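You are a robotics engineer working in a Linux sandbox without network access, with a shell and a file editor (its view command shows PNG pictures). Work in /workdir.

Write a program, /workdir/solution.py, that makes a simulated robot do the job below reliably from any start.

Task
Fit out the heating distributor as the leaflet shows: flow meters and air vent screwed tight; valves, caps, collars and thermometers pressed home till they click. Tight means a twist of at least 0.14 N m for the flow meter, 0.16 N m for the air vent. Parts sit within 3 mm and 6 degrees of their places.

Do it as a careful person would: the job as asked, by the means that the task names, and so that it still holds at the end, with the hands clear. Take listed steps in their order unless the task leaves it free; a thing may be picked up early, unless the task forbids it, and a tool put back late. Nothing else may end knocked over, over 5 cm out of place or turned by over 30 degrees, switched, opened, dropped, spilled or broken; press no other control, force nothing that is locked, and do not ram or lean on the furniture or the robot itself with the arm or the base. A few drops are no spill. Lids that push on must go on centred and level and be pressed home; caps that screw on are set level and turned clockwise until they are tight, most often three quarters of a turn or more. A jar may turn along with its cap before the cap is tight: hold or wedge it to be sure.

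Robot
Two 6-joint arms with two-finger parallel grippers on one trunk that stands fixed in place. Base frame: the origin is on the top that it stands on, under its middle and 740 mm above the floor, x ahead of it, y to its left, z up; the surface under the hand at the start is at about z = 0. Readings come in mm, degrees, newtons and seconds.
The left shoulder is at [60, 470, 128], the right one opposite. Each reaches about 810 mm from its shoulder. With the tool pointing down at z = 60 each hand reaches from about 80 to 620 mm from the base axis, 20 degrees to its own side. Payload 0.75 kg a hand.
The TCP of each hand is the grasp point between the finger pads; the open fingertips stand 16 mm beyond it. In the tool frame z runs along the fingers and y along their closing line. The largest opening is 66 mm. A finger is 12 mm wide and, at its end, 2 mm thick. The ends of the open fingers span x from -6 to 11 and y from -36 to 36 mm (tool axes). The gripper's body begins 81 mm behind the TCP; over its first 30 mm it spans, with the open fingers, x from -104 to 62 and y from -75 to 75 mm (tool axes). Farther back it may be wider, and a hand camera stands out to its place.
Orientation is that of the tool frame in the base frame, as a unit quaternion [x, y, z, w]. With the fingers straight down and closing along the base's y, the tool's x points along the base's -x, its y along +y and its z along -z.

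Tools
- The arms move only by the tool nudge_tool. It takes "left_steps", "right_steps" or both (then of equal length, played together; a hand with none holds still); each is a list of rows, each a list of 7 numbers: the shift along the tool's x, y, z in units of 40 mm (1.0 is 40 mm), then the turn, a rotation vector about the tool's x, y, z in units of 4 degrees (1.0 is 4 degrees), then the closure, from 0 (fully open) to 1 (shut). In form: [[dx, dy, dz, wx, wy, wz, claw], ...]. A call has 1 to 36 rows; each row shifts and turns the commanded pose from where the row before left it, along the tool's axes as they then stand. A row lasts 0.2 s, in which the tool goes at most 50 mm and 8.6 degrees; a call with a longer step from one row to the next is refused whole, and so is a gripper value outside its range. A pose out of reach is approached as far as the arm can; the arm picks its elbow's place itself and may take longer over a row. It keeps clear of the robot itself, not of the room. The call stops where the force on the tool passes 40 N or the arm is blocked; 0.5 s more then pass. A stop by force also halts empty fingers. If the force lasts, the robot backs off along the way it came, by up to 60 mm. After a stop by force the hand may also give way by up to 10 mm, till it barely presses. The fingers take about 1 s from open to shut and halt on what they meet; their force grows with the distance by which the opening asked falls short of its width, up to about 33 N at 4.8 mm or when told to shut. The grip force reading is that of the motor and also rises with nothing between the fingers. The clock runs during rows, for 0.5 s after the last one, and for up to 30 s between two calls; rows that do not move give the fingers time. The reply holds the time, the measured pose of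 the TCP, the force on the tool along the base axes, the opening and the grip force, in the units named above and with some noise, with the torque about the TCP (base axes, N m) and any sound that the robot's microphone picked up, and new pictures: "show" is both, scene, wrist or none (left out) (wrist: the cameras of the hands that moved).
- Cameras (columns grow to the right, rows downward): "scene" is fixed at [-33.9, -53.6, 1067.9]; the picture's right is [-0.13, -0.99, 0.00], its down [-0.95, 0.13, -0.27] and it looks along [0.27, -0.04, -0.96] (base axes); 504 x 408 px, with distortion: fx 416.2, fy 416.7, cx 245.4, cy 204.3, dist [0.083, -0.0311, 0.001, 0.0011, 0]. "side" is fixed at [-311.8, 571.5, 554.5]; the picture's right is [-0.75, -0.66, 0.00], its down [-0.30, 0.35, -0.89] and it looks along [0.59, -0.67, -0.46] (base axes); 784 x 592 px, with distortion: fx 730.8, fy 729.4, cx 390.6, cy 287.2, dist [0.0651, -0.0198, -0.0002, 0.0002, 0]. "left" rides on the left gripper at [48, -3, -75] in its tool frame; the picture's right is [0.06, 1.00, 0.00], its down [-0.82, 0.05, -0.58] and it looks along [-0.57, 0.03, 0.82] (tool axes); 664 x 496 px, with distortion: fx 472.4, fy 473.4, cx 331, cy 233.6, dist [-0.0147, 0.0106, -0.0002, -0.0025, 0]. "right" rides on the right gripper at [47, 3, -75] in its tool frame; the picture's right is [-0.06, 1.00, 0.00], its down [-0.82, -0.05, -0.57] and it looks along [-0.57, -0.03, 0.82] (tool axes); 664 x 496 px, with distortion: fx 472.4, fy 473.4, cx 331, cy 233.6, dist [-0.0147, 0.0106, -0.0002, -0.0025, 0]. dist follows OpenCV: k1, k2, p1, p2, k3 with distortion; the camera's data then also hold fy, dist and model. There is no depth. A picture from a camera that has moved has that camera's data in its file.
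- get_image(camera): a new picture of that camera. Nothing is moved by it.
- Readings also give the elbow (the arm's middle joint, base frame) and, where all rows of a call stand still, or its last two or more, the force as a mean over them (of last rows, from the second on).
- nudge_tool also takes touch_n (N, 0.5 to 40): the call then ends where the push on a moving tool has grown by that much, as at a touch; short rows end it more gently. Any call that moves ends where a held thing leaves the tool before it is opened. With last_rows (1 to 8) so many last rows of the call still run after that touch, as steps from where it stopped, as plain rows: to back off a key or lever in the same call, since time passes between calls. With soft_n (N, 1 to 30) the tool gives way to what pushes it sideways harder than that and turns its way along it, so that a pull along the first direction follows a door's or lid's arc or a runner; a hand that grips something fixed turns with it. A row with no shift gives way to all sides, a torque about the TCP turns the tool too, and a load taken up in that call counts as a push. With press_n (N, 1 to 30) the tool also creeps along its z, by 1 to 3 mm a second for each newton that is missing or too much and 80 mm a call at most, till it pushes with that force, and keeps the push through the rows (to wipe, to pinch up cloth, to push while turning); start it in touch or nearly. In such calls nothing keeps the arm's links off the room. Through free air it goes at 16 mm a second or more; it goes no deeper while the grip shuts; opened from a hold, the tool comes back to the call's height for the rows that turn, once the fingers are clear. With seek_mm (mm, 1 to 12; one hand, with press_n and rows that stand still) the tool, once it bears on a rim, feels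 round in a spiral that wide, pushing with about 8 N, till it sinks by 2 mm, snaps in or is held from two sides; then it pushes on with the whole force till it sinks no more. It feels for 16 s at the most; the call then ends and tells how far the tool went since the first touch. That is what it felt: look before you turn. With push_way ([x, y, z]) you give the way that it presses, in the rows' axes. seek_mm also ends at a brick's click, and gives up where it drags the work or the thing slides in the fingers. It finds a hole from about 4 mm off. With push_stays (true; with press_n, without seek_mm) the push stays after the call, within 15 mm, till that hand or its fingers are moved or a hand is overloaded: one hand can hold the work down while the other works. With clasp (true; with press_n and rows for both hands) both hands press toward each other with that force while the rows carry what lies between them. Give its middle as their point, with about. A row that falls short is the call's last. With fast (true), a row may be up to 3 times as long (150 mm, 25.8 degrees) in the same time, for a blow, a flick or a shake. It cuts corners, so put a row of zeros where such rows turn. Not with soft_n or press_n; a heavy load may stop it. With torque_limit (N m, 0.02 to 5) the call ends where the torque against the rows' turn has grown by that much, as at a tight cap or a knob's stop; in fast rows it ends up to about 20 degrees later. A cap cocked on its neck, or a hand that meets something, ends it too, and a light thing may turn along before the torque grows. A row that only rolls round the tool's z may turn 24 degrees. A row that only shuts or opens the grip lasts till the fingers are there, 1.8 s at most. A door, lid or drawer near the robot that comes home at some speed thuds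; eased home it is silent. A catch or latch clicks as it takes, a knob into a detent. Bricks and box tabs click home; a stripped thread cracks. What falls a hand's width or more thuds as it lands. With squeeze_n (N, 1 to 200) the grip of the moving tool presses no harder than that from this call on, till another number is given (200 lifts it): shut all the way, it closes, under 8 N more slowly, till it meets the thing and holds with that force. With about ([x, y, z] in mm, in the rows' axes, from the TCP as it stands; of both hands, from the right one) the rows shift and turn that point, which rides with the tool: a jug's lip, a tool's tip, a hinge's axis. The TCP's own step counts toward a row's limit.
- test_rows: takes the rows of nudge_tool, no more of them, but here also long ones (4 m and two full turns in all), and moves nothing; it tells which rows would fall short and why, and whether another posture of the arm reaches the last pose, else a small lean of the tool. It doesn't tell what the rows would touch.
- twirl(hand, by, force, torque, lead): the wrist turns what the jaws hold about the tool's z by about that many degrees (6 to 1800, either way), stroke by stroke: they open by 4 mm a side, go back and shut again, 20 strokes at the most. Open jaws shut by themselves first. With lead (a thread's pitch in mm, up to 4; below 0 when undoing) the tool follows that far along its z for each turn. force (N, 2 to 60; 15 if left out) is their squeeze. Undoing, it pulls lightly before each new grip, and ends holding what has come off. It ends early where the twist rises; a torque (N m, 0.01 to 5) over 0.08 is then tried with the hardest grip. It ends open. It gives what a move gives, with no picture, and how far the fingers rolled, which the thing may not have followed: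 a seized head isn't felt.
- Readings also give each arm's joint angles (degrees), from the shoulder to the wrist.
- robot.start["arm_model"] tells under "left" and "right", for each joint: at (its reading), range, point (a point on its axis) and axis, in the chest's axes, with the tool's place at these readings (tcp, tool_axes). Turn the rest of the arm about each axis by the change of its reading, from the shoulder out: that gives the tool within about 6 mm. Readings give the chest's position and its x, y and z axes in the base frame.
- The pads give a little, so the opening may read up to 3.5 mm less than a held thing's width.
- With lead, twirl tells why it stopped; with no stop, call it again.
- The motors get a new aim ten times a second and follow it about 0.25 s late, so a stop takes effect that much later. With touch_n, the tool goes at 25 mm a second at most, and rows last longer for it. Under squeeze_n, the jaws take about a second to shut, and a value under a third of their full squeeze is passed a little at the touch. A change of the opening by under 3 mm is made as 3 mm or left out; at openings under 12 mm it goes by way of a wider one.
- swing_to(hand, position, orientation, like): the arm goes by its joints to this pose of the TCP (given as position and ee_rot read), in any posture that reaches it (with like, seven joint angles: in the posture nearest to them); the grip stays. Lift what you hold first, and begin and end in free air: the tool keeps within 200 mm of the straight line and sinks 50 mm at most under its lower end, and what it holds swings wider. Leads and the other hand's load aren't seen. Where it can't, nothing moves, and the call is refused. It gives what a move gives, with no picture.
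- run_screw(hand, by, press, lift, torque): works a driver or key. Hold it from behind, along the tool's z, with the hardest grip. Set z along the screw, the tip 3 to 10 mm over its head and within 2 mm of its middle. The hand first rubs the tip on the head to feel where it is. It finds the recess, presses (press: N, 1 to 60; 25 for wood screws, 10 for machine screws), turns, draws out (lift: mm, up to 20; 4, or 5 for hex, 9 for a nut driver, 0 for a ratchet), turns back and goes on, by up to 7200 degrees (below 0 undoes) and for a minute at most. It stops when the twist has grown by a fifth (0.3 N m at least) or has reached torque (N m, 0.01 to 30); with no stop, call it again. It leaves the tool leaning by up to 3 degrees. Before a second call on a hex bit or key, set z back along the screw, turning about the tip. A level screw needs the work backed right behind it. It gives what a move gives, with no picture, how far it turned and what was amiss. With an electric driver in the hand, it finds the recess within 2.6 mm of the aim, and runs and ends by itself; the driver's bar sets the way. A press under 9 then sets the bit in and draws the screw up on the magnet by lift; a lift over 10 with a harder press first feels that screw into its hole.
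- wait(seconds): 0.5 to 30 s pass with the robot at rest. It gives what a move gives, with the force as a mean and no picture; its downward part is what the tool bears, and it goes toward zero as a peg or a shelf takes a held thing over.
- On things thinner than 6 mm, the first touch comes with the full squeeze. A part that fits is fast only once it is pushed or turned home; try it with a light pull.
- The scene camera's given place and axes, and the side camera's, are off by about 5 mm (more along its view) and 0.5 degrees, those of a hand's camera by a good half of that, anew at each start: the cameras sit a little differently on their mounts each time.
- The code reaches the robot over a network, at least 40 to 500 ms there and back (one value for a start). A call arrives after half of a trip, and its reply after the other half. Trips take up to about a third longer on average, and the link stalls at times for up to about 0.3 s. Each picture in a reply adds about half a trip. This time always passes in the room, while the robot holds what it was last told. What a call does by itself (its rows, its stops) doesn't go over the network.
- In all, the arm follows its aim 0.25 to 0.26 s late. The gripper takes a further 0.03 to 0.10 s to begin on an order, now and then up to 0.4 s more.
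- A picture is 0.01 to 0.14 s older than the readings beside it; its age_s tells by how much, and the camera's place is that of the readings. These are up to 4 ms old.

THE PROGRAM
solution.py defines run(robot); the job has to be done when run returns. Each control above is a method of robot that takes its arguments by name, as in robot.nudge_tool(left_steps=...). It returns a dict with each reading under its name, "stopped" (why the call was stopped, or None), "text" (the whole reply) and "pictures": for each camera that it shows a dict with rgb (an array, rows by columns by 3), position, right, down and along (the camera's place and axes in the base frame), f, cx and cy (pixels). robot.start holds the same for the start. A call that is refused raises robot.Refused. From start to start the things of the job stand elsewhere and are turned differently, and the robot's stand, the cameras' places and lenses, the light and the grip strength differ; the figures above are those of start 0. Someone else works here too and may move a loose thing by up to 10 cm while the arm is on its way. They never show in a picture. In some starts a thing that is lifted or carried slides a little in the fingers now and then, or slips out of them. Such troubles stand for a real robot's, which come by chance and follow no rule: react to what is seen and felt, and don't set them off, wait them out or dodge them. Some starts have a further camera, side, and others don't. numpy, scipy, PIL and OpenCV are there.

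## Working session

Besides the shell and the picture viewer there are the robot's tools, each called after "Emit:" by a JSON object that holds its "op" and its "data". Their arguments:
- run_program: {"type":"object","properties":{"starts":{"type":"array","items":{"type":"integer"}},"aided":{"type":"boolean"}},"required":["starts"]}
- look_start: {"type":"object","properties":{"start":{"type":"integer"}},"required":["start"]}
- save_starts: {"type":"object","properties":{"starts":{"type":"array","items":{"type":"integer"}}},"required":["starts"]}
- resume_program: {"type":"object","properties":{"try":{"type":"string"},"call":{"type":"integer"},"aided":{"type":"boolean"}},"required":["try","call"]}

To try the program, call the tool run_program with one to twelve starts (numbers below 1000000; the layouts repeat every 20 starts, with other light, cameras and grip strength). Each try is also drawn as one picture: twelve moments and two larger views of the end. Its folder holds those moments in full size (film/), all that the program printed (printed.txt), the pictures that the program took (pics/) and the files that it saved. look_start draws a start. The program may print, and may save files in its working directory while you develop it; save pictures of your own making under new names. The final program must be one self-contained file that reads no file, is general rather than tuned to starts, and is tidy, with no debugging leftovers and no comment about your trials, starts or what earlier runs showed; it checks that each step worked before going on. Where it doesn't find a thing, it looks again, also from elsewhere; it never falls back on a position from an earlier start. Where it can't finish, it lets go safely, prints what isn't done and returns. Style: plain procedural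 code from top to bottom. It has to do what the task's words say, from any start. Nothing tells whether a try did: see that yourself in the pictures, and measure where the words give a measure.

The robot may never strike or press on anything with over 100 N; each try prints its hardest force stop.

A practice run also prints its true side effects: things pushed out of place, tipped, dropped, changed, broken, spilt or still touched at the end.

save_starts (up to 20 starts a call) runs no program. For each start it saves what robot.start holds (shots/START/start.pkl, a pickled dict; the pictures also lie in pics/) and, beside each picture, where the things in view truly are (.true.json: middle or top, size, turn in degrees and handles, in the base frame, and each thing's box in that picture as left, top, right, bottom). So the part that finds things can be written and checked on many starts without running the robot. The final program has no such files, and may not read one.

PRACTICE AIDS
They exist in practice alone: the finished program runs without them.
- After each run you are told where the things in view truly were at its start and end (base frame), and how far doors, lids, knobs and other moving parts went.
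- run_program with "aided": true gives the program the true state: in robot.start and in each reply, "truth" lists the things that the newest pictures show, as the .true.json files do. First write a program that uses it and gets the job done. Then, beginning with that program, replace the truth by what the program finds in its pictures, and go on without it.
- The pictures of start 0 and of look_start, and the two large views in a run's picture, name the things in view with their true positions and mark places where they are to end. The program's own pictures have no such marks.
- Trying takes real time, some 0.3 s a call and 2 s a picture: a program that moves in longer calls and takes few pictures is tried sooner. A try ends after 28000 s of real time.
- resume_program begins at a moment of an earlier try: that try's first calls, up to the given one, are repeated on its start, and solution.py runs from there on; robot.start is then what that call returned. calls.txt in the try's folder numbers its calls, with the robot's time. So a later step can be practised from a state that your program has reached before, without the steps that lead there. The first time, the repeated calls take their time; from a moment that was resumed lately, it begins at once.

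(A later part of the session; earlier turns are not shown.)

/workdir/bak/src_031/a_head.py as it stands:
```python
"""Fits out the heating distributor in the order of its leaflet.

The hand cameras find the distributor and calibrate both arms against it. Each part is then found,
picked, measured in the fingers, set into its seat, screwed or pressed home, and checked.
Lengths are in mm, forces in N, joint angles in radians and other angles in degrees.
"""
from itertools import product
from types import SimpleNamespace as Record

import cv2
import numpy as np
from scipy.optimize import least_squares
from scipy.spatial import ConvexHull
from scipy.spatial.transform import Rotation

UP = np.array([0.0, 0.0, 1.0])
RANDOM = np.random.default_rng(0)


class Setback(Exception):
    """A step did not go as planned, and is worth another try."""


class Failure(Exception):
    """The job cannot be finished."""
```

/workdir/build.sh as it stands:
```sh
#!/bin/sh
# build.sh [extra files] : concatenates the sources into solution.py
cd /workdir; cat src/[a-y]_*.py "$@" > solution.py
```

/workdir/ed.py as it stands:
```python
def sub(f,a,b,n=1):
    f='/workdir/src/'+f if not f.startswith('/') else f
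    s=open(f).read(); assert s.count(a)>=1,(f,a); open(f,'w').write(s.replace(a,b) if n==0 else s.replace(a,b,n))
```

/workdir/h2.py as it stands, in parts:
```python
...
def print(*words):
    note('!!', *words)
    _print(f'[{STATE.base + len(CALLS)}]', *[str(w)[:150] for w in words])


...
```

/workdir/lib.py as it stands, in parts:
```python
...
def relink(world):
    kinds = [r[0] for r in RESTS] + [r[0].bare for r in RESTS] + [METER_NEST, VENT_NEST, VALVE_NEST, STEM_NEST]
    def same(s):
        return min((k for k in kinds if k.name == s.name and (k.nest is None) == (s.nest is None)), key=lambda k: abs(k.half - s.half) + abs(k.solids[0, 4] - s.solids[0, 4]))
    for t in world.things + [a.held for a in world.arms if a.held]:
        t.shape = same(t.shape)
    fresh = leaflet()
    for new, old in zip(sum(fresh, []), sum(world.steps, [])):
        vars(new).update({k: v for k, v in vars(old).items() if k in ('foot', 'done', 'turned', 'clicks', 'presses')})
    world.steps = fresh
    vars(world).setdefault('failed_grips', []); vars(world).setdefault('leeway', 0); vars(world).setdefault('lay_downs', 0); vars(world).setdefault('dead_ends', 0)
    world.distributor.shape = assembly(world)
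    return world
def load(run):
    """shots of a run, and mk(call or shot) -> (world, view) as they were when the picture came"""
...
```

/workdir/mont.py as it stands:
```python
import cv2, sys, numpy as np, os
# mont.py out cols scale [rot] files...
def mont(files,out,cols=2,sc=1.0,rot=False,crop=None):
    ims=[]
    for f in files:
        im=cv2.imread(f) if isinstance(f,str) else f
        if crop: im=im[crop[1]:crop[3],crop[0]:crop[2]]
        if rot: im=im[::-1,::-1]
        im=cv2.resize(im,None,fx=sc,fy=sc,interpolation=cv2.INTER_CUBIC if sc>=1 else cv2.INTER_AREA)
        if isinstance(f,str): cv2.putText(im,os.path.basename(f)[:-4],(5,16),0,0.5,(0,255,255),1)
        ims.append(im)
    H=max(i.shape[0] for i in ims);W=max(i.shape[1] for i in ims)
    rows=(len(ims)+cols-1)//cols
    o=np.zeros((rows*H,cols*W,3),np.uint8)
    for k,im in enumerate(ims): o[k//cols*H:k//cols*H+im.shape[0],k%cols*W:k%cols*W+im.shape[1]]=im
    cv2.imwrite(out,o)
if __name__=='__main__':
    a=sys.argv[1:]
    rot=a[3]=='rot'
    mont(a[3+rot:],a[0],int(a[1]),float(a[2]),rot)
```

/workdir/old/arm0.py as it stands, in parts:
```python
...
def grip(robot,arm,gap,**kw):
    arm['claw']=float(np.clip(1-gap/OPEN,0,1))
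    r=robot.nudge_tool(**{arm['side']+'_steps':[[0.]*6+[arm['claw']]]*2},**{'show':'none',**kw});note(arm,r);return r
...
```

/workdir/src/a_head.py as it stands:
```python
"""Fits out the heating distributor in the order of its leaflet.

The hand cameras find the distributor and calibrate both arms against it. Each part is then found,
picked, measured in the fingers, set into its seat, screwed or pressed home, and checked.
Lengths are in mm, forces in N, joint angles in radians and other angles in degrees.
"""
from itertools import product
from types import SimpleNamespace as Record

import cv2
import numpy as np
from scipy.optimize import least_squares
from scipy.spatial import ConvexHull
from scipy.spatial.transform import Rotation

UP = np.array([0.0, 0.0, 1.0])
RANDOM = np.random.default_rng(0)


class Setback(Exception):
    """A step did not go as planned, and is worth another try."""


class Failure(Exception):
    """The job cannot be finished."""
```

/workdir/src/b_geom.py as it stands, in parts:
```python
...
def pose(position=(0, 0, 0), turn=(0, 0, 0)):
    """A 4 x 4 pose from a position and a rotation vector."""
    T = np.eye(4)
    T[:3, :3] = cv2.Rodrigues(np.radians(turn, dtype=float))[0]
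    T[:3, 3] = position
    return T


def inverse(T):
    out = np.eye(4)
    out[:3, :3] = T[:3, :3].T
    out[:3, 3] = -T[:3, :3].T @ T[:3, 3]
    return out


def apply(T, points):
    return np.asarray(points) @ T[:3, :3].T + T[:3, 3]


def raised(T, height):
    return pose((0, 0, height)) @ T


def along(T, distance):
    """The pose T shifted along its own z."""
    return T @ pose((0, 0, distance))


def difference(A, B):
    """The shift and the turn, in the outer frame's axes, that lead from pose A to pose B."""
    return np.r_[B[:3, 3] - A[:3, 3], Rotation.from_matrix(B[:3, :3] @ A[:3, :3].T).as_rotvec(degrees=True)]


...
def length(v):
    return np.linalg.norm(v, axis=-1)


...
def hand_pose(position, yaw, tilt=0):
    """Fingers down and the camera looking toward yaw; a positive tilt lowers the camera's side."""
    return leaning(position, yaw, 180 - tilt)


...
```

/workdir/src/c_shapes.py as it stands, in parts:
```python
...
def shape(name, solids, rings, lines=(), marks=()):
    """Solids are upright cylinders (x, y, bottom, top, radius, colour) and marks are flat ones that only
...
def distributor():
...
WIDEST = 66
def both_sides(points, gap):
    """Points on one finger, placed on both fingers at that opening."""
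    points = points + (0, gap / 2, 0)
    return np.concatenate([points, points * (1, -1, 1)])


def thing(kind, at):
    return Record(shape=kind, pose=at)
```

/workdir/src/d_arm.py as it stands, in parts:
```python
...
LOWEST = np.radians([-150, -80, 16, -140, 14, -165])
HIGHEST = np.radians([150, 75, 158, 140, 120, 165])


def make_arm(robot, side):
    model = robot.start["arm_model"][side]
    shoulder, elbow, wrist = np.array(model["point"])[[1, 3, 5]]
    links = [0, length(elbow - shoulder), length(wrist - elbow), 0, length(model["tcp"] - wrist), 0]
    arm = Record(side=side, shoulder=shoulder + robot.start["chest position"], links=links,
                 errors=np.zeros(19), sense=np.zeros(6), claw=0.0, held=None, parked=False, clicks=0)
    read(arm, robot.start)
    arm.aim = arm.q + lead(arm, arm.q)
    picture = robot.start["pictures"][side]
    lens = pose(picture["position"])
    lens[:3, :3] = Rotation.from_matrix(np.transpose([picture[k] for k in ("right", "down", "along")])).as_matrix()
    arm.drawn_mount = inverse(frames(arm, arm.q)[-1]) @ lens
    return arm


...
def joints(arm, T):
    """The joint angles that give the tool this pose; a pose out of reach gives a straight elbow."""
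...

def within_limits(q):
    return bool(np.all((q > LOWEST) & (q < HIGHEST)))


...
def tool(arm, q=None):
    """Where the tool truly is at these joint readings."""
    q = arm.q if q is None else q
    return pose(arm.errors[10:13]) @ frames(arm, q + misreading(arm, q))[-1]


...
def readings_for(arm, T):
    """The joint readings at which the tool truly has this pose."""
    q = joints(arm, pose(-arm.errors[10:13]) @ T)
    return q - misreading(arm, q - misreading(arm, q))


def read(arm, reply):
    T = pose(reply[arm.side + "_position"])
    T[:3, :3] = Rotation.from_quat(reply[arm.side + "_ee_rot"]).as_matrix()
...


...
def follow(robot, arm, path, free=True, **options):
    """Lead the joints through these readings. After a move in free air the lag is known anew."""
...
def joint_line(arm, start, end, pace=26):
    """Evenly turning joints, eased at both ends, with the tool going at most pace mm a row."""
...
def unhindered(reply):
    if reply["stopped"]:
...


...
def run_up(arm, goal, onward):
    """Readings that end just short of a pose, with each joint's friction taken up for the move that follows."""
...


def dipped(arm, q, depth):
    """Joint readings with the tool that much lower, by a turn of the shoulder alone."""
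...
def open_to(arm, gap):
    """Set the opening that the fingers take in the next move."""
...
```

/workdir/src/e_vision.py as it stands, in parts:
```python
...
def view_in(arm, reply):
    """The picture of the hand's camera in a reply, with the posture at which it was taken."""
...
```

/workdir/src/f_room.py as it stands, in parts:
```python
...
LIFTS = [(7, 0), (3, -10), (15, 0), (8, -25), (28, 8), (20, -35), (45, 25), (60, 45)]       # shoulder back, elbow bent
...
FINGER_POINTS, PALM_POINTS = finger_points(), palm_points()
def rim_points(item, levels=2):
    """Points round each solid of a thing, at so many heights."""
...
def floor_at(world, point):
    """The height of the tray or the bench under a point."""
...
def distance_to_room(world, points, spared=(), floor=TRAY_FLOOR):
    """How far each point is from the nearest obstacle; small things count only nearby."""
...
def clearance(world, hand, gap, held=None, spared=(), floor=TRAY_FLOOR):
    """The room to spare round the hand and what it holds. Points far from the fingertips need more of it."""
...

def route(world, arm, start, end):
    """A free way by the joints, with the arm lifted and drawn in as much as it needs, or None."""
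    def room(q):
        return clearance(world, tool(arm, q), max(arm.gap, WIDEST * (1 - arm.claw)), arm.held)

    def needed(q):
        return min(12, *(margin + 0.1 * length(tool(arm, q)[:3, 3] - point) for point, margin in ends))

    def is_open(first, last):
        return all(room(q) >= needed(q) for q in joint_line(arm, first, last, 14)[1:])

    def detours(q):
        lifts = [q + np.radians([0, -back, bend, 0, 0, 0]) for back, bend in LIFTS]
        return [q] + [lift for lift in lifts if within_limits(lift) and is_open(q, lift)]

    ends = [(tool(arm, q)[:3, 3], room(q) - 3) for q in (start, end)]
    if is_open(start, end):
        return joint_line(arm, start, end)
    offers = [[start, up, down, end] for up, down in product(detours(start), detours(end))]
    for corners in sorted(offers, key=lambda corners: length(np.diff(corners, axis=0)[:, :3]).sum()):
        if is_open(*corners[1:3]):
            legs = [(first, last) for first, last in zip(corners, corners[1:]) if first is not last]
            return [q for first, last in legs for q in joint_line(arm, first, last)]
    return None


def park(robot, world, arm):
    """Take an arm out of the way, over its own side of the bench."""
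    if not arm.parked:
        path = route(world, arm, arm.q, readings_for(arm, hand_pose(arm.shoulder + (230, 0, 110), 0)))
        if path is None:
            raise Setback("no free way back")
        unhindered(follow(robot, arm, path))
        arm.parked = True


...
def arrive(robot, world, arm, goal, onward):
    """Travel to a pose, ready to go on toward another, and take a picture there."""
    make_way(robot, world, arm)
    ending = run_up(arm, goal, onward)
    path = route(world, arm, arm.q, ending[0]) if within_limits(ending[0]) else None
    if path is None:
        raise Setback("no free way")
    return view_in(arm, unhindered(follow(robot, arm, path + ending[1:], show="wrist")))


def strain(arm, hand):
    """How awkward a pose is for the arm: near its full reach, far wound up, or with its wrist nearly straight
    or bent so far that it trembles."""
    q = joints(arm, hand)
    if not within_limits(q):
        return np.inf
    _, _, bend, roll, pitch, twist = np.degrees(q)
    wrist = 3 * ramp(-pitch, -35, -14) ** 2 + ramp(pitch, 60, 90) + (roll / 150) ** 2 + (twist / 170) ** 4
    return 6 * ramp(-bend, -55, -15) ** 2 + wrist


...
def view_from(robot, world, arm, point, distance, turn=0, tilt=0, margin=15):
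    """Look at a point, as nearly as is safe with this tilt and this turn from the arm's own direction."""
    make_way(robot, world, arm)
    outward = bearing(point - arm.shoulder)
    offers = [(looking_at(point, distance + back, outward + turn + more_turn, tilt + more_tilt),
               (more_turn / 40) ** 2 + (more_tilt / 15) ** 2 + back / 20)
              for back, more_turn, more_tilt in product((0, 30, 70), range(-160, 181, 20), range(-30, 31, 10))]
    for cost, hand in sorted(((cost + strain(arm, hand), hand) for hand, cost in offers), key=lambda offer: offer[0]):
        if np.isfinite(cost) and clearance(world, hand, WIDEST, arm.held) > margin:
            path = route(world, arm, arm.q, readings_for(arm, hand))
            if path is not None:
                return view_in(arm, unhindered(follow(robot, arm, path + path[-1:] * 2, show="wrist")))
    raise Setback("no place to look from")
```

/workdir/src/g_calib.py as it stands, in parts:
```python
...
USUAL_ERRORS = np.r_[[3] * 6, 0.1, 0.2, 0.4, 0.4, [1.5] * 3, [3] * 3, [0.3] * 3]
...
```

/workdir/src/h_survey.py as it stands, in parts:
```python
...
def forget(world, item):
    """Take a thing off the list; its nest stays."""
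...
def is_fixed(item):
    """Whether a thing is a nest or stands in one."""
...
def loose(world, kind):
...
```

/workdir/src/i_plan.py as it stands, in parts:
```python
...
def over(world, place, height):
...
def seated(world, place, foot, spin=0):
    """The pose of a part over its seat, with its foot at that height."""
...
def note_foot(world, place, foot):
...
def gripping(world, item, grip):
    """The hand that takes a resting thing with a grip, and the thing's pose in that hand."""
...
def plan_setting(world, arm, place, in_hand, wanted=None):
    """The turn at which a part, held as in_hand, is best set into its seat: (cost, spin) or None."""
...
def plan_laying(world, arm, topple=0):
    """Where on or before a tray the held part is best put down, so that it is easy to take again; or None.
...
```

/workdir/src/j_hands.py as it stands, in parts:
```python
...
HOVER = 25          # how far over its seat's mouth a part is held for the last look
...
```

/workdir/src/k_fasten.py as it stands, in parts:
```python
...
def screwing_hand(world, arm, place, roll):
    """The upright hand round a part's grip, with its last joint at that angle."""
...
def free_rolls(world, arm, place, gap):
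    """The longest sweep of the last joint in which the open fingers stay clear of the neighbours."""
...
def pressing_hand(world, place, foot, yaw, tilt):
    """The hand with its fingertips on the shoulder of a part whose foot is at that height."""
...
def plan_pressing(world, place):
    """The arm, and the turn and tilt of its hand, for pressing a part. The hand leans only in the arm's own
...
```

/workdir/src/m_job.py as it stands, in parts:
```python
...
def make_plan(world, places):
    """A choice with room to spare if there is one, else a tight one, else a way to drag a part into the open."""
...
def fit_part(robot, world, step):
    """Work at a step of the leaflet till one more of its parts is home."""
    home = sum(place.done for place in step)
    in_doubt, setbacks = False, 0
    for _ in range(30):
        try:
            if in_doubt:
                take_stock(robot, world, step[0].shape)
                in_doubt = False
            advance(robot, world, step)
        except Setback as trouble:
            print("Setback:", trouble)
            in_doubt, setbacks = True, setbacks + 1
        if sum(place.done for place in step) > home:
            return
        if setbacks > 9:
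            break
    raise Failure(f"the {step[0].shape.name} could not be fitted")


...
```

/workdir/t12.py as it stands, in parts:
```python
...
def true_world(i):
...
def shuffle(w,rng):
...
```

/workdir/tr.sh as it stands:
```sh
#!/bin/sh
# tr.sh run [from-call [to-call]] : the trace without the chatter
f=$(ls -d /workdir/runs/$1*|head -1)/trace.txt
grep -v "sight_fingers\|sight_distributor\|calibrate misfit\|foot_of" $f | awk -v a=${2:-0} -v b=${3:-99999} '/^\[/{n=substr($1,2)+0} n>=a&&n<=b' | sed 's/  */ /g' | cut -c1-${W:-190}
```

```bash
cd /workdir && cat > t52.py <<'E'
# why was there no free way in earlier runs?
from lib import *
def case(run,call,side,si):
    start,shots=pickle.load(open(f'runs/{run}/log.pkl','rb'));calls=pickle.load(open(f'runs/{run}/calls.pkl','rb'))
    s=min((s for s in shots if s['call']>call),key=lambda s:s['call'])
    w=relink(pickle.loads(s['world']))
    for a in w.arms: read(a,calls[call-1]['reply']); vars(a).setdefault('shunned',[])
    return w,w.arms[side=='right']
if __name__=='__main__':
  for run,call,side,si in [('023_start25',430,'left',3),('023_start28',393,'left',3),('024_start34',464,'left',3),('025_start46',406,'left',3),('026_start55',319,'left',3),('025_start41',37,'right',0),('023_start20',110,'right',0),('025_start40',111,'right',0)]:
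    w,arm=case(run,call,side,si)
    print(run,'q',np.degrees(arm.q).round(),'at',tool(arm)[:3,3],'room',f'{clearance(w,tool(arm),max(arm.gap,WIDEST*(1-arm.claw)),arm.held):.1f}', arm.held is not None)
    if not arm.held:
        print('  park',route(w,arm,arm.q,readings_for(arm,hand_pose(arm.shoulder+(230,0,110),0))) is not None);continue
    for place in w.steps[si]:
        if place.foot is not None: continue
        s=plan_setting(w,arm,place,arm.held.pose)
        if not s: print('  ',place.y,'none');continue
        planned=seated(w,place,place.mouth+HOVER,s[1])@inverse(arm.held.pose)
        e=run_up(arm,planned,raised(planned,-HOVER));ok=within_limits(e[0]);r=route(w,arm,arm.q,e[0])
        print('  ',place.y,f'{s[0]:.1f}',s[1],np.degrees(e[0]).round(),ok,r is not None,f'{clearance(w,tool(arm,e[0]),arm.gap,arm.held):.1f}')
E
python3 t52.py
```

```text
023_start25 q [-28.00   1.00 132.00  45.00  29.00 -84.00] at [355.50 398.95  55.60] room 18.9 True
   0 0.5 140 [-77.00  22.00  94.00  57.00  31.00 101.00] True True 24.5
   -56 0.3 140 [-79.00  31.00  80.00  52.00  35.00 107.00] True True 6.9
023_start28 q [  3.00   3.00 134.00 -45.00  58.00 -56.00] at [272.45 360.07  53.85] room 8.6 True
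   56 0.2 260 [-54.00  15.00 100.00 -48.00  39.00  70.00] True True 29.7
   0 0.2 260 [-58.00  23.00  88.00 -43.00  39.00  62.00] True True 30.0
   -56 0.1 310 [-77.00  32.00  74.00  37.00  41.00 -57.00] True True 13.6
024_start34 q [ 14.00  15.00 127.00 -63.00  57.00 130.00] at [353.15 391.95  53.80] room 25.1 True
   0 0.3 150 [-78.00  31.00  71.00  26.00  59.00 115.00] True False 8.9
025_start46 q [-30.00  26.00 101.00 -37.00  53.00 -101.00] at [359.10 191.33  54.83] room 18.2 True
   0 0.5 310 [-79.00  28.00  84.00  52.00  32.00 -64.00] True True 6.0
   -56 0.2 310 [-81.00  38.00  68.00  46.00  37.00 -57.00] True True 7.4
026_start55 q [  1.00 -14.00 102.00  -0.00  95.00  -2.00] at [283.10 469.36 237.36] room 95.5 False
  park True
025_start41 q [ 29.00  22.00 100.00   4.00  59.00  84.00] at [372.79 -275.20  54.02] room 10.6 True
   56 4.6 120 [ 44.00  64.00  48.00  92.00  79.00 -114.00] True False 20.4
   0 4.6 120 [ 39.00  57.00  62.00  91.00  84.00 -121.00] True False 19.6
   -56 none
023_start20 q [ 80.00  37.00  77.00 -64.00  58.00 -82.00] at [305.09   3.69 125.32] room 12.2 False
  park False
025_start40 q [ 80.00  36.00  79.00 -64.00  56.00 -82.00] at [302.53   1.90 126.75] room 10.3 False
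  park False
```

```bash
cd /workdir && python3 - <<'E'
import pickle,glob,numpy as np
hi=[]
for f in sorted(glob.glob('runs/02[3-9]*/calls.pkl')+glob.glob('runs/03*/calls.pkl')):
    c=pickle.load(open(f,'rb'))
    Q=np.array([x['reply'][s+'_joint angles'] for x in c for s in('left','right') if s+'_joint angles' in x['reply']])
    hi.append(np.r_[Q.min(0),Q.max(0)])
hi=np.array(hi);np.set_printoptions(suppress=True,linewidth=200)
print(hi[:,:7].min(0),hi[:,7:].max(0));print(np.sort(hi[:,8])[-12:])
E
cat > e2.py <<'E'
from ed import sub
sub('d_arm.py','''HIGHEST = np.radians([150, 75, 158, 140, 120, 165])
''','''HIGHEST = np.radians([150, 66, 158, 140, 120, 165])
RESERVE = np.radians(4)       # how far a joint may go beyond these limits, which are kept in planning
''')
sub('d_arm.py','''def within_limits(q):
    return bool(np.all((q > LOWEST) & (q < HIGHEST)))
''','''def within_limits(q, beyond=0):
    return bool(np.all((q > LOWEST - beyond) & (q < HIGHEST + beyond)))
''')
sub('d_arm.py','''claw=0.0, held=None, parked=False, clicks=0)''','''claw=0.0, held=None, parked=False, clicks=0, unreached=[])''')
sub('f_room.py','''    def detours(q):
        lifts = [q + np.radians([0, -back, bend, 0, 0, 0]) for back, bend in LIFTS]
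        return [q] + [lift for lift in lifts if within_limits(lift) and is_open(q, lift)]
''','''    def detours(q, rise):
        above = readings_for(arm, raised(tool(arm, q), rise))
        way = [q, above] if rise and within_limits(above) and is_open(q, above) else [q]
        lifts = [way[-1] + np.radians([0, -back, bend, 0, 0, 0]) for back, bend in LIFTS]
        return [way] + [way + [lift] for lift in lifts if within_limits(lift) and is_open(way[-1], lift)]
''')
sub('f_room.py','''    offers = [[start, up, down, end] for up, down in product(detours(start), detours(end))]
    for corners in sorted(offers, key=lambda corners: length(np.diff(corners, axis=0)[:, :3]).sum()):
        if is_open(*corners[1:3]):
            legs = [(first, last) for first, last in zip(corners, corners[1:]) if first is not last]
            return [q for first, last in legs for q in joint_line(arm, first, last)]
    return None
''','''    for rise in (0, 40, 90):
        offers = [(up + down[::-1], up[-1], down[-1]) for up, down in product(detours(start, rise), detours(end, rise))]
        for corners, *across in sorted(offers, key=lambda offer: length(np.diff(offer[0], axis=0)[:, :3]).sum()):
            if is_open(*across):
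                return [q for first, last in zip(corners, corners[1:]) for q in joint_line(arm, first, last)]
    return None
''')
sub('f_room.py','''    path = route(world, arm, arm.q, ending[0]) if within_limits(ending[0]) else None
    if path is None:
        raise Setback("no free way")
    return view_in(arm, unhindered(follow(robot, arm, path + ending[1:], show="wrist")))
''','''    path = route(world, arm, arm.q, ending[0]) if within_limits(ending[0], RESERVE) else None
    arm.unreached.append(onward)
    if path is None:
        raise Setback("no free way")
    reply = unhindered(follow(robot, arm, path + ending[1:], show="wrist"))
    arm.unreached.pop()
    return view_in(arm, reply)
''')
sub('f_room.py','''    or bent so far that it trembles."""
    q = joints(arm, hand)
    if not within_limits(q):
        return np.inf
''','''    or bent so far that it trembles. A pose that it has twice failed to reach is ruled out."""
    q = joints(arm, hand) - np.radians(arm.errors[:6])
    if not within_limits(q) or sum(length(difference(hand, goal)) < 25 for goal in arm.unreached) > 1:
        return np.inf
''')
sub('m_job.py','''    in_doubt, setbacks = False, 0
''','''    in_doubt, setbacks = False, 0
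    for arm in world.arms:
        arm.unreached = []
''')
E
PYTHONPATH=. python3 e2.py && sed -i "s/    world.distributor.shape = assembly(world)\n    return world//" lib.py && python3 - <<'E'
for f in('/workdir/lib.py','/workdir/h2.py'):
    s=open(f).read()
    s=s.replace("    world.steps = fresh\n","    world.steps = fresh\n    for a in world.arms: vars(a).setdefault('unreached', [])\n")
    open(f,'w').write(s)
E
sed -i 's/within_limits(e\[0\])/within_limits(e[0],RESERVE)/' t51.py t52.py; time python3 t52.py; python3 t51.py; awk 'length>120{print FILENAME": "FNR}' src/*.py
```

```text
[ -46.   -47.6    0.    22.3 -141.6   15.9 -163.4] [125.7  50.4   0.  157.2 106.8 118.6 165.6]
[44.7 44.7 44.8 45.  45.3 45.8 45.8 46.1 46.2 49.1 49.7 50.4]
023_start25 q [-28.00   1.00 132.00  45.00  29.00 -84.00] at [355.50 398.95  55.60] room 18.9 True
   0 0.6 140 [-77.00  22.00  94.00  57.00  31.00 101.00] True True 24.5
   -56 0.3 140 [-79.00  31.00  80.00  52.00  35.00 107.00] True True 6.9
023_start28 q [  3.00   3.00 134.00 -45.00  58.00 -56.00] at [272.45 360.07  53.85] room 8.6 True
   56 0.2 260 [-54.00  15.00 100.00 -48.00  39.00  70.00] True True 29.7
   0 0.1 310 [-76.00  22.00  89.00  40.00  36.00 -61.00] True True 20.8
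   -56 0.1 310 [-77.00  32.00  74.00  37.00  41.00 -57.00] True True 13.6
024_start34 q [ 14.00  15.00 127.00 -63.00  57.00 130.00] at [353.15 391.95  53.80] room 25.1 True
   0 0.2 150 [-78.00  31.00  71.00  26.00  59.00 115.00] True True 8.9
025_start46 q [-30.00  26.00 101.00 -37.00  53.00 -101.00] at [359.10 191.33  54.83] room 18.2 True
   0 0.4 310 [-79.00  28.00  84.00  52.00  32.00 -64.00] True True 6.0
   -56 0.2 310 [-81.00  38.00  68.00  46.00  37.00 -57.00] True True 7.4
026_start55 q [  1.00 -14.00 102.00  -0.00  95.00  -2.00] at [283.10 469.36 237.36] room 95.5 False
  park True
025_start41 q [ 29.00  22.00 100.00   4.00  59.00  84.00] at [372.79 -275.20  54.02] room 10.6 True
   56 none
   0 4.7 120 [ 39.00  57.00  62.00  91.00  84.00 -121.00] True False 19.6
   -56 none
023_start20 q [ 80.00  37.00  77.00 -64.00  58.00 -82.00] at [305.09   3.69 125.32] room 12.2 False
  park True
025_start40 q [ 80.00  36.00  79.00 -64.00  56.00 -82.00] at [302.53   1.90 126.75] room 10.3 False
  park False
56 [312.12   1.15  85.00   0.00   0.00  -3.33] [ -1.40  -0.21   0.18   3.24   1.67  -6.18   0.01  -0.02   0.12  -0.11   0.01  -1.17   0.94   1.36  -0.30   2.46  -0.06   0.11   0.10]
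-25 1.6 270 [ 57.00  46.00  39.00   9.00  71.00 155.00] True True 22.3
-20 2.9 270 [ 59.00  52.00  31.00   6.00  82.00 158.00] True True 22.4
-20 2.9 270 [ 58.00  50.00  31.00   5.00  79.00 158.00] True True 22.4
-20 3.2 270 [ 58.00  53.00  29.00   6.00  80.00 157.00] True True 22.4
-15 6.5 230 [ 62.00  61.00  13.00  -9.00  90.00 -162.00] True True 22.9
-25 1.5 260 [ 57.00  43.00  42.00   6.00  68.00 166.00] True True 30.9
-25 1.4 260 [ 60.00  46.00  42.00   6.00  67.00 165.00] True True 30.8
-25 1.5 270 [ 56.00  47.00  40.00   8.00  71.00 156.00] True True 22.3
-20 3.4 270 [ 57.00  51.00  28.00   6.00  81.00 157.00] True True 22.4
-25 1.4 260 [ 58.00  43.00  43.00   3.00  68.00 165.00] True True 30.9
-20 2.9 270 [ 58.00  53.00  30.00   7.00  80.00 156.00] True True 22.4
-25 1.7 270 [ 58.00  48.00  38.00  11.00  71.00 155.00] True True 22.3
-25 1.7 270 [ 58.00  46.00  38.00   8.00  70.00 156.00] True True 22.3
-25 1.5 270 [ 58.00  48.00  40.00   9.00  72.00 156.00] True True 22.3
-20 3.8 270 [ 58.00  52.00  26.00   5.00  84.00 156.00] True True 22.4
-25 1.7 270 [ 57.00  47.00  39.00  11.00  72.00 156.00] True True 22.3
real	0m13.773s
user	0m13.470s
sys	0m0.151s
```

```bash
cd /workdir && cat > t53.py <<'E'
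from t52 import *
w,arm=case('025_start40',111,'right',0)
for rise in (0,10,20,30,40,60,90):
    h=raised(tool(arm),rise);pts=np.vstack([both_sides(FINGER_POINTS,arm.gap),PALM_POINTS])
    d=distance_to_room(w,apply(h,pts))-0.04*np.maximum(-pts[:,2],0);k=d.argmin()
    print(rise,f'{d[k]:.1f}',pts[k],apply(h,pts[k]),np.degrees(readings_for(arm,h)).round())
print(arm.gap,arm.claw,w.middle,[p.foot for p in w.steps[0]])
E
python3 t53.py; W=200 ./tr.sh 025_start40 95 114
```

```text
0 10.2 [ 10.20  17.75  17.00] [325.12 -11.94 124.31] [ 80.00  36.00  79.00 -64.00  56.00 -82.00]
10 10.2 [ 10.20  17.75  17.00] [325.12 -11.94 134.31] [ 80.00  35.00  78.00 -63.00  57.00 -83.00]
20 10.3 [-38.00 -38.00 -235.00] [ 89.72  -0.09 259.98] [ 80.00  35.00  77.00 -63.00  58.00 -85.00]
30 10.3 [-38.00 -38.00 -235.00] [ 89.72  -0.09 269.98] [ 80.00  34.00  77.00 -62.00  59.00 -87.00]
40 10.3 [-38.00 -38.00 -235.00] [ 89.72  -0.09 279.98] [ 80.00  33.00  76.00 -61.00  60.00 -88.00]
60 10.3 [-38.00 -38.00 -235.00] [ 89.72  -0.09 299.98] [ 80.00  32.00  73.00 -60.00  62.00 -91.00]
90 10.3 [-38.00 -38.00 -235.00] [ 89.72  -0.09 329.98] [ 80.00  31.00  70.00 -58.00  65.00 -96.00]
35.5 0.0 -48.527304066464495 [79.5, None, 74]
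[97 524s] ## mark 97 flow meter
[97 524s] choose flow meter [278.3 -304.4 16.0 -82.8 99.0] cost 2.7 right {'lean': -45, 'spin': 180, 'station': None, 'lift': 0, 'width': np.float64(26.8), 'gap': np.float64(40.8)} -> (56, 190)
[98 530s] choose flow meter [274.8 -304.3 14.6 -79.5 100.0] cost 3.3 right {'lean': -55, 'spin': 180, 'station': None, 'lift': 0, 'width': np.float64(26.8), 'gap': np.float64(40.8)} -> (56, 190)
[99 545s] refit flow meter [274.1 -303.4 15.2 -80.1 100.9] q 0.49 c 0.76 true flow me [280.0, -307.0, 16.0] 99
[103 552s] take gap 25.4 held [13.6 0.0 2.7 0.2 125.0]
[105 565s] refit flow meter [329.3 5.2 145.7 173.9 3.1] q 0.43 c 0.89 true flow me [334.0, 3.0, 145.0] 3
[105 565s] refit flow meter [329.4 5.2 144.9 173.6 3.2] q 0.41 c 0.90 true flow me [334.0, 3.0, 145.0] 3
[105 565s] sight_held True [14.2 -0.3 0.4 -0.4 127.7]
[105 565s] refit distributor [284.4 -50.2 -0.2] q 0.59 c 0.68 
[106 568s] swaying 2
[108 574s] refit flow meter [324.6 5.5 110.8 67.5 0.2] q 0.45 c 0.81 true flow me [329.0, 3.0, 111.0] 0
[108 574s] is_down flow meter True foot [0.0 -0.3 79.8] rest 79.5 q [79.0 40.0 79.0 -66.0 54.0 -79.0] true flow me [329.0, 3.0, 111.0] 0
[108 574s] relax from [329.0 6.2 90.2] F [0.5, 2.5, 6.4]
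[111 579s] ## mark 111 flow meter
[111 579s] free_rolls left (-150, 150)
[111 579s] come_down raised Setback('no free way back')
[111 579s] advance raised Setback('no free way back')
[111 579s] !! Setback: no free way back
[111 579s] relax from [315.8 4.5 116.4] F [0.3, -1.1, -9.3]
```

```bash
cd /workdir && cat > e2.py <<'E'
from ed import sub
sub('f_room.py','''def route(world, arm, start, end):
''','''def route(world, arm, start, end, spare=12):
''')
sub('f_room.py','''        return min(12, *(margin''','''        return min(spare, *(margin''')
sub('f_room.py','''        path = route(world, arm, arm.q, readings_for(arm, hand_pose(arm.shoulder + (230, 0, 110), 0)))
''','''        aside = readings_for(arm, hand_pose(arm.shoulder + (230, 0, 110), 0))
        path = route(world, arm, arm.q, aside) or route(world, arm, arm.q, aside, 6)
''')
sub('f_room.py','''    for cost, hand in sorted(((cost + strain(arm, hand), hand) for hand, cost in offers), key=lambda offer: offer[0]):
        if np.isfinite(cost) and clearance(world, hand, WIDEST, arm.held) > margin:
            path = route(world, arm, arm.q, readings_for(arm, hand))
            if path is not None:
                return view_in(arm, unhindered(follow(robot, arm, path + path[-1:] * 2, show="wrist")))
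''','''    ranked = sorted(((cost + strain(arm, hand), hand) for hand, cost in offers), key=lambda offer: offer[0])
    safe = (hand for cost, hand in ranked if np.isfinite(cost) and clearance(world, hand, WIDEST, arm.held) > margin)
    for hand in islice(safe, 15):
        path = route(world, arm, arm.q, readings_for(arm, hand))
        if path is not None:
            return view_in(arm, unhindered(follow(robot, arm, path + path[-1:] * 2, show="wrist")))
''')
sub('a_head.py','from itertools import product','from itertools import islice, product')
E
PYTHONPATH=. python3 e2.py && cat >> t53.py <<'E'
t0=time.time();g=readings_for(arm,hand_pose(arm.shoulder+(230,0,110),0));print(route(w,arm,arm.q,g) is not None,time.time()-t0,route(w,arm,arm.q,g,6) is not None,time.time()-t0)
E
python3 t53.py | tail -1; awk 'length>120{print FILENAME": "FNR}' src/*.py; cat t12.py | head -50
```

```text
False 1.0680427551269531 True 1.6178615093231201
# offline planner test on the 20 layouts
from lib import *
NAMES={'flow meter':FLOW_METER,'air vent':AIR_VENT,'locking collar':COLLAR,'valve insert':VALVE,'valve cap':CAP,'red thermometer':RED_THERMOMETER,'blue thermometer':BLUE_THERMOMETER}
def true_world(i):
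    start=pickle.load(open(f'shots/{i}/start.pkl','rb'));w=make_world(Record(start=start));T=truth(i)
    d=next(t for t in T if t['name'].startswith('heating'))
    w.distributor.pose=pose((*d['centre'][:2],MIDDLE),(0,0,d['yaw']+90))
    for side,nm,off in(('left','blue thermometer',(70,0)),('right','red thermometer',(70,78))):
        t=next((t for t in T if t['name']==nm),None)
        if t is None:
            t=next((t for t in T if t['name']=='air vent'),None) if side=='right' else None;off=(70,-78)
        w.trays[side]=pose((*t['centre'][:2],0),(0,0,t['yaw']+90))@pose((-off[0],-off[1],0)) if t else pose((332,d['centre'][1]+(315 if side=='left' else -315),0))
    w.middle=(w.trays['left'][1,3]+w.trays['right'][1,3])/2
    for t in T:
        if t['name'] in NAMES:
            k=NAMES[t['name']]
            if t['tilt']<10: k=next((r[0] for r in RESTS if r[0].bare is k and r[0].nest),k)
            w.things.append(thing(k,leaning(t['centre'],t['yaw']+180,t['tilt'])))
    for side,n in(('left',VALVE_NEST),('right',METER_NEST)):
        for y in(0,78,-78):
            p=apply(w.trays[side],(0,y,TRAY_FLOOR+n.half))
            if not any(it.shape.nest and length(it.pose[:2,3]-p[:2])<8 for it in w.things): w.things.append(thing(n,pose(p)))
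    return w
def shuffle(w,rng):
    for it in w.things:
        if not stands(it):
            p=it.pose[:3,3].copy();tilt=angle_between(it.pose[:3,2],UP)
            for k in range(200):
                it.pose=leaning(p+np.r_[rng.normal(size=2)*k/20,0],rng.uniform(0,360),tilt)
                pts=np.vstack([rim_points(it),apply(it.pose,[(7.5*np.cos(a),7.5*np.sin(a),z) for a in range(6) for z in np.arange(-it.shape.half,it.shape.half-6,4)])])
                if distance_to_room(w,pts,[it],-20).min()>(-2 if tilt==87 else -.3): break
if __name__=='__main__':
  for i in map(int,sys.argv[1:]):
    w=true_world(i%20);shuffle(w,np.random.default_rng(i));t0=time.time();out=[]
    for step in w.steps:
        while any(p.foot is None for p in step):
            empty=[p for p in step if p.foot is None];items=loose(w,step[0].shape)
            if not items: out.append('missing '+step[0].shape.name);break
            plan=choose(w,empty)
            if plan is None: out.append(f'STUCK {step[0].shape.name} {[axis(it.pose).round() for it in items]}');break
            g=plan.grip;kind=plan.item.shape.bare;in_hand=gripping(w,plan.item,g)[1]
            forget(w,plan.item)
            if plan.place:
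                note_foot(w,plan.place,plan.place.home)
                if not stands(plan.item) or plan.cost>4: out.append(f'{kind.name[:5]}{"" if stands(plan.item) else "/L"} {plan.cost:.1f} {plan.arm.side[0]} {g.lean}')
            else:
                plan.arm.held=thing(kind,in_hand);at=plan_laying(w,plan.arm);plan.arm.held=None
                out.append(f'RELAY {kind.name[:5]} {plan.cost:.1f} {g.lean} st {g.station} lift {g.lift} gap {g.gap-g.width:.0f} {"NOWHERE" if at is None else ""}')
                if at is None: break
                w.things.append(thing(kind,at))
```

```bash
cd /workdir && cat > t54.py <<'E'
# consistency: can the arm arrive at everything that the planner chooses?
import os
from t12 import *
from multiprocessing import Pool
def go(w,arm,goal,onward,what,out):
    for o in w.arms:
        if o is not arm and not o.parked:
            aside=readings_for(o,hand_pose(o.shoulder+(230,0,110),0))
            if not(route(w,o,o.q,aside) or route(w,o,o.q,aside,6)): out.append(f'#PARK before {what}')
            o.q=aside;o.parked=True
    e=run_up(arm,goal,onward);arm.parked=False
    if not within_limits(e[0],RESERVE): out.append(f'#LIMIT {what} {np.degrees(e[0]).round()}')
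    elif route(w,arm,arm.q,e[0]) is None:
        aside=readings_for(arm,hand_pose(arm.shoulder+(230,0,110),0))
        out.append(f'#ROUTE {what} {np.degrees(arm.q).round()} {np.degrees(e[0]).round()} from park {route(w,arm,aside,e[0]) is not None}')
    if not within_limits(readings_for(arm,onward),RESERVE): out.append(f'#END {what} {np.degrees(readings_for(arm,onward)).round()}')
    arm.q=e[-1]
def one(i):
    rng=np.random.default_rng(i);w=true_world(i%20);shuffle(w,rng);out=[];t0=time.process_time()
    for a in w.arms: a.errors=rng.normal(size=19)*USUAL_ERRORS*np.r_[[.7,.3,.3,1,1,1.5],[.6]*13]
    for it in w.things:
        if not is_fixed(it) and rng.random()<.25:
            old=it.pose
            for k in range(50):
                it.pose=pose((*rng.uniform(-70,70,2),0))@old
                if floor_at(w,it.pose[:3,3]) and distance_to_room(w,rim_points(it,5),[it],-20).min()>2: break
            else: it.pose=old
    for step in w.steps:
        n=0
        while any(p.foot is None for p in step) and n<9:
            n+=1;empty=[p for p in step if p.foot is None];name=step[0].shape.name
            if not loose(w,step[0].shape): break
            plan=make_plan(w,empty);w.leeway=0
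            if plan is None: out.append(f'#STUCK {name}');break
            if not plan.grip: out.append('drag');plan.item.pose=pose(36*plan.way)@plan.item.pose;continue
            arm,kind=plan.arm,plan.item.shape.bare;hand,in_hand=gripping(w,plan.item,plan.grip)
            open_to(arm,WIDEST);go(w,arm,along(hand,-55),hand,'take '+name,out)
            forget(w,plan.item);arm.held=thing(kind,in_hand);arm.claw=1;arm.gap=plan.grip.width-1.4;arm.q=readings_for(arm,raised(hand,32))
            s=plan.place and plan_setting(w,arm,plan.place,in_hand,plan.spin)
            if s:
                p=plan.place;planned=seated(w,p,p.mouth+HOVER,s[1])@inverse(in_hand)
                go(w,arm,planned,raised(planned,-HOVER),'set '+name,out)
                arm.q=readings_for(arm,raised(along(seated(w,p,p.rest,s[1])@inverse(in_hand),-15),20));arm.held=None;arm.gap=kind.width+9;open_to(arm,arm.gap)
                note_foot(w,p,p.rest);w.lay_downs=0
                if p.twist:
                    a=min(w.arms,key=lambda a:length(over(w,p,100)-a.shoulder));first,last=free_rolls(w,a,p,kind.width+8);h=screwing_hand(w,a,p,first)
                    if last-first<50: out.append(f'#NOTURN {name}')
                else:
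                    try: a,yaw,tilt=plan_pressing(w,p)
                    except Setback: out.append(f'#NOPRESS {name}');note_foot(w,p,p.home);continue
                    h=pressing_hand(w,p,p.foot,yaw,tilt)
                open_to(a,WIDEST);go(w,a,tool(a,dipped(a,readings_for(a,h),-45)),h,'fasten '+name,out);a.gap=WIDEST if p.twist else p.straddle;open_to(a,a.gap)
                note_foot(w,p,p.home)
            else:
                if plan.place: out.append(f'#NOSET {name}')
                at=plan_laying(w,arm)
                if at is None: out.append('#NOWHERE');arm.held=None;break
                h=at@inverse(in_hand);go(w,arm,raised(h,40),h,'lay '+name,out);arm.held=None;arm.q=readings_for(arm,raised(along(h,-15),20));arm.gap=kind.width+9;open_to(arm,arm.gap)
                w.things.append(thing(kind,at));w.lay_downs+=1;out.append('relay')
    return f'{i} {time.process_time()-t0:.0f}s '+'; '.join(out)
if __name__=='__main__':
    with Pool(2) as pool:
        for r in pool.imap(one,range(int(sys.argv[1]),int(sys.argv[2]))): print(r,flush=True)
E
OMP_NUM_THREADS=1 OPENBLAS_NUM_THREADS=1 timeout 570 python3 t54.py 0 20
```

```text
0 45s relay; relay
1 41s relay
2 47s relay; relay
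3 39s 
4 37s #PARK before fasten flow meter
5 44s relay; relay
6 45s relay
7 42s relay
8 44s relay; relay
9 42s relay; relay
10 51s 
11 33s relay
12 39s relay; relay; relay
13 41s relay
14 42s relay; relay
15 44s relay; relay; relay
16 42s relay; relay; relay
17 35s relay
18 41s relay
19 42s relay
```

```bash
cd /workdir && cat > t55.py <<'E'
import t54
from t54 import *
plain=t54.go
def go(w,arm,goal,onward,what,out):
    for o in w.arms:
        if o is not arm and not o.parked:
            aside=readings_for(o,hand_pose(o.shoulder+(230,0,110),0))
            if not(route(w,o,o.q,aside) or route(w,o,o.q,aside,6)):
                print(o.side,np.degrees(o.q).round(),o.gap,difference(pose(),w.distributor.pose))
                for rise in (0,10,20,40,60,90):
                    h=raised(tool(o),rise);pts=np.vstack([both_sides(FINGER_POINTS,o.gap),PALM_POINTS])
                    d=distance_to_room(w,apply(h,pts))-0.04*np.maximum(-pts[:,2],0);k=d.argmin()
                    print(rise,f'{d[k]:.1f}',pts[k],apply(h,pts[k]),np.degrees(readings_for(o,h)).round())
                sys.exit()
    plain(w,arm,goal,onward,what,out)
t54.go=go
print(one(4))
E
python3 t55.py
```

```text
right [ 78.00  45.00  71.00 -70.00  61.00 -83.00] 35.8 [298.00   0.00  85.00   0.00   0.00   6.00]
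0 4.5 [-38.00 -38.00 -235.00] [ 83.86  27.83 211.90] [ 78.00  45.00  71.00 -70.00  61.00 -83.00]
10 4.5 [-38.00 -38.00 -235.00] [ 83.86  27.83 221.90] [ 78.00  44.00  70.00 -69.00  61.00 -85.00]
20 4.5 [-38.00 -38.00 -235.00] [ 83.86  27.83 231.90] [ 78.00  43.00  70.00 -68.00  62.00 -87.00]
40 4.5 [-38.00 -38.00 -235.00] [ 83.86  27.83 251.90] [ 78.00  42.00  68.00 -66.00  63.00 -90.00]
60 4.5 [-38.00 -38.00 -235.00] [ 83.86  27.83 271.90] [ 78.00  41.00  66.00 -65.00  65.00 -93.00]
90 4.5 [-38.00 -38.00 -235.00] [ 83.86  27.83 301.90] [ 78.00  40.00  62.00 -62.00  67.00 -98.00]
```

```bash
cd /workdir && OMP_NUM_THREADS=1 OPENBLAS_NUM_THREADS=1 timeout 570 python3 t54.py 20 44
```

```text
20 36s relay
21 42s relay; relay
22 42s relay
23 40s relay
24 42s relay; relay
25 40s relay; relay; relay
26 38s relay; relay
27 40s relay; relay
28 38s relay; relay
29 37s relay; relay
30 49s relay; relay
31 29s 
32 34s relay; relay
33 37s relay
34 31s relay
35 40s relay; relay; relay
36 37s relay; relay
37 30s relay
38 39s relay; relay
39 35s relay
40 37s relay; relay
41 37s relay; relay
42 36s relay
43 35s relay
```

```bash
cd /workdir && ./build.sh h2.py && python3 -c "import ast;ast.parse(open('solution.py').read())" && mkdir -p bak/src_033 && cp src/* bak/src_033/
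```

```text
(no output)
```

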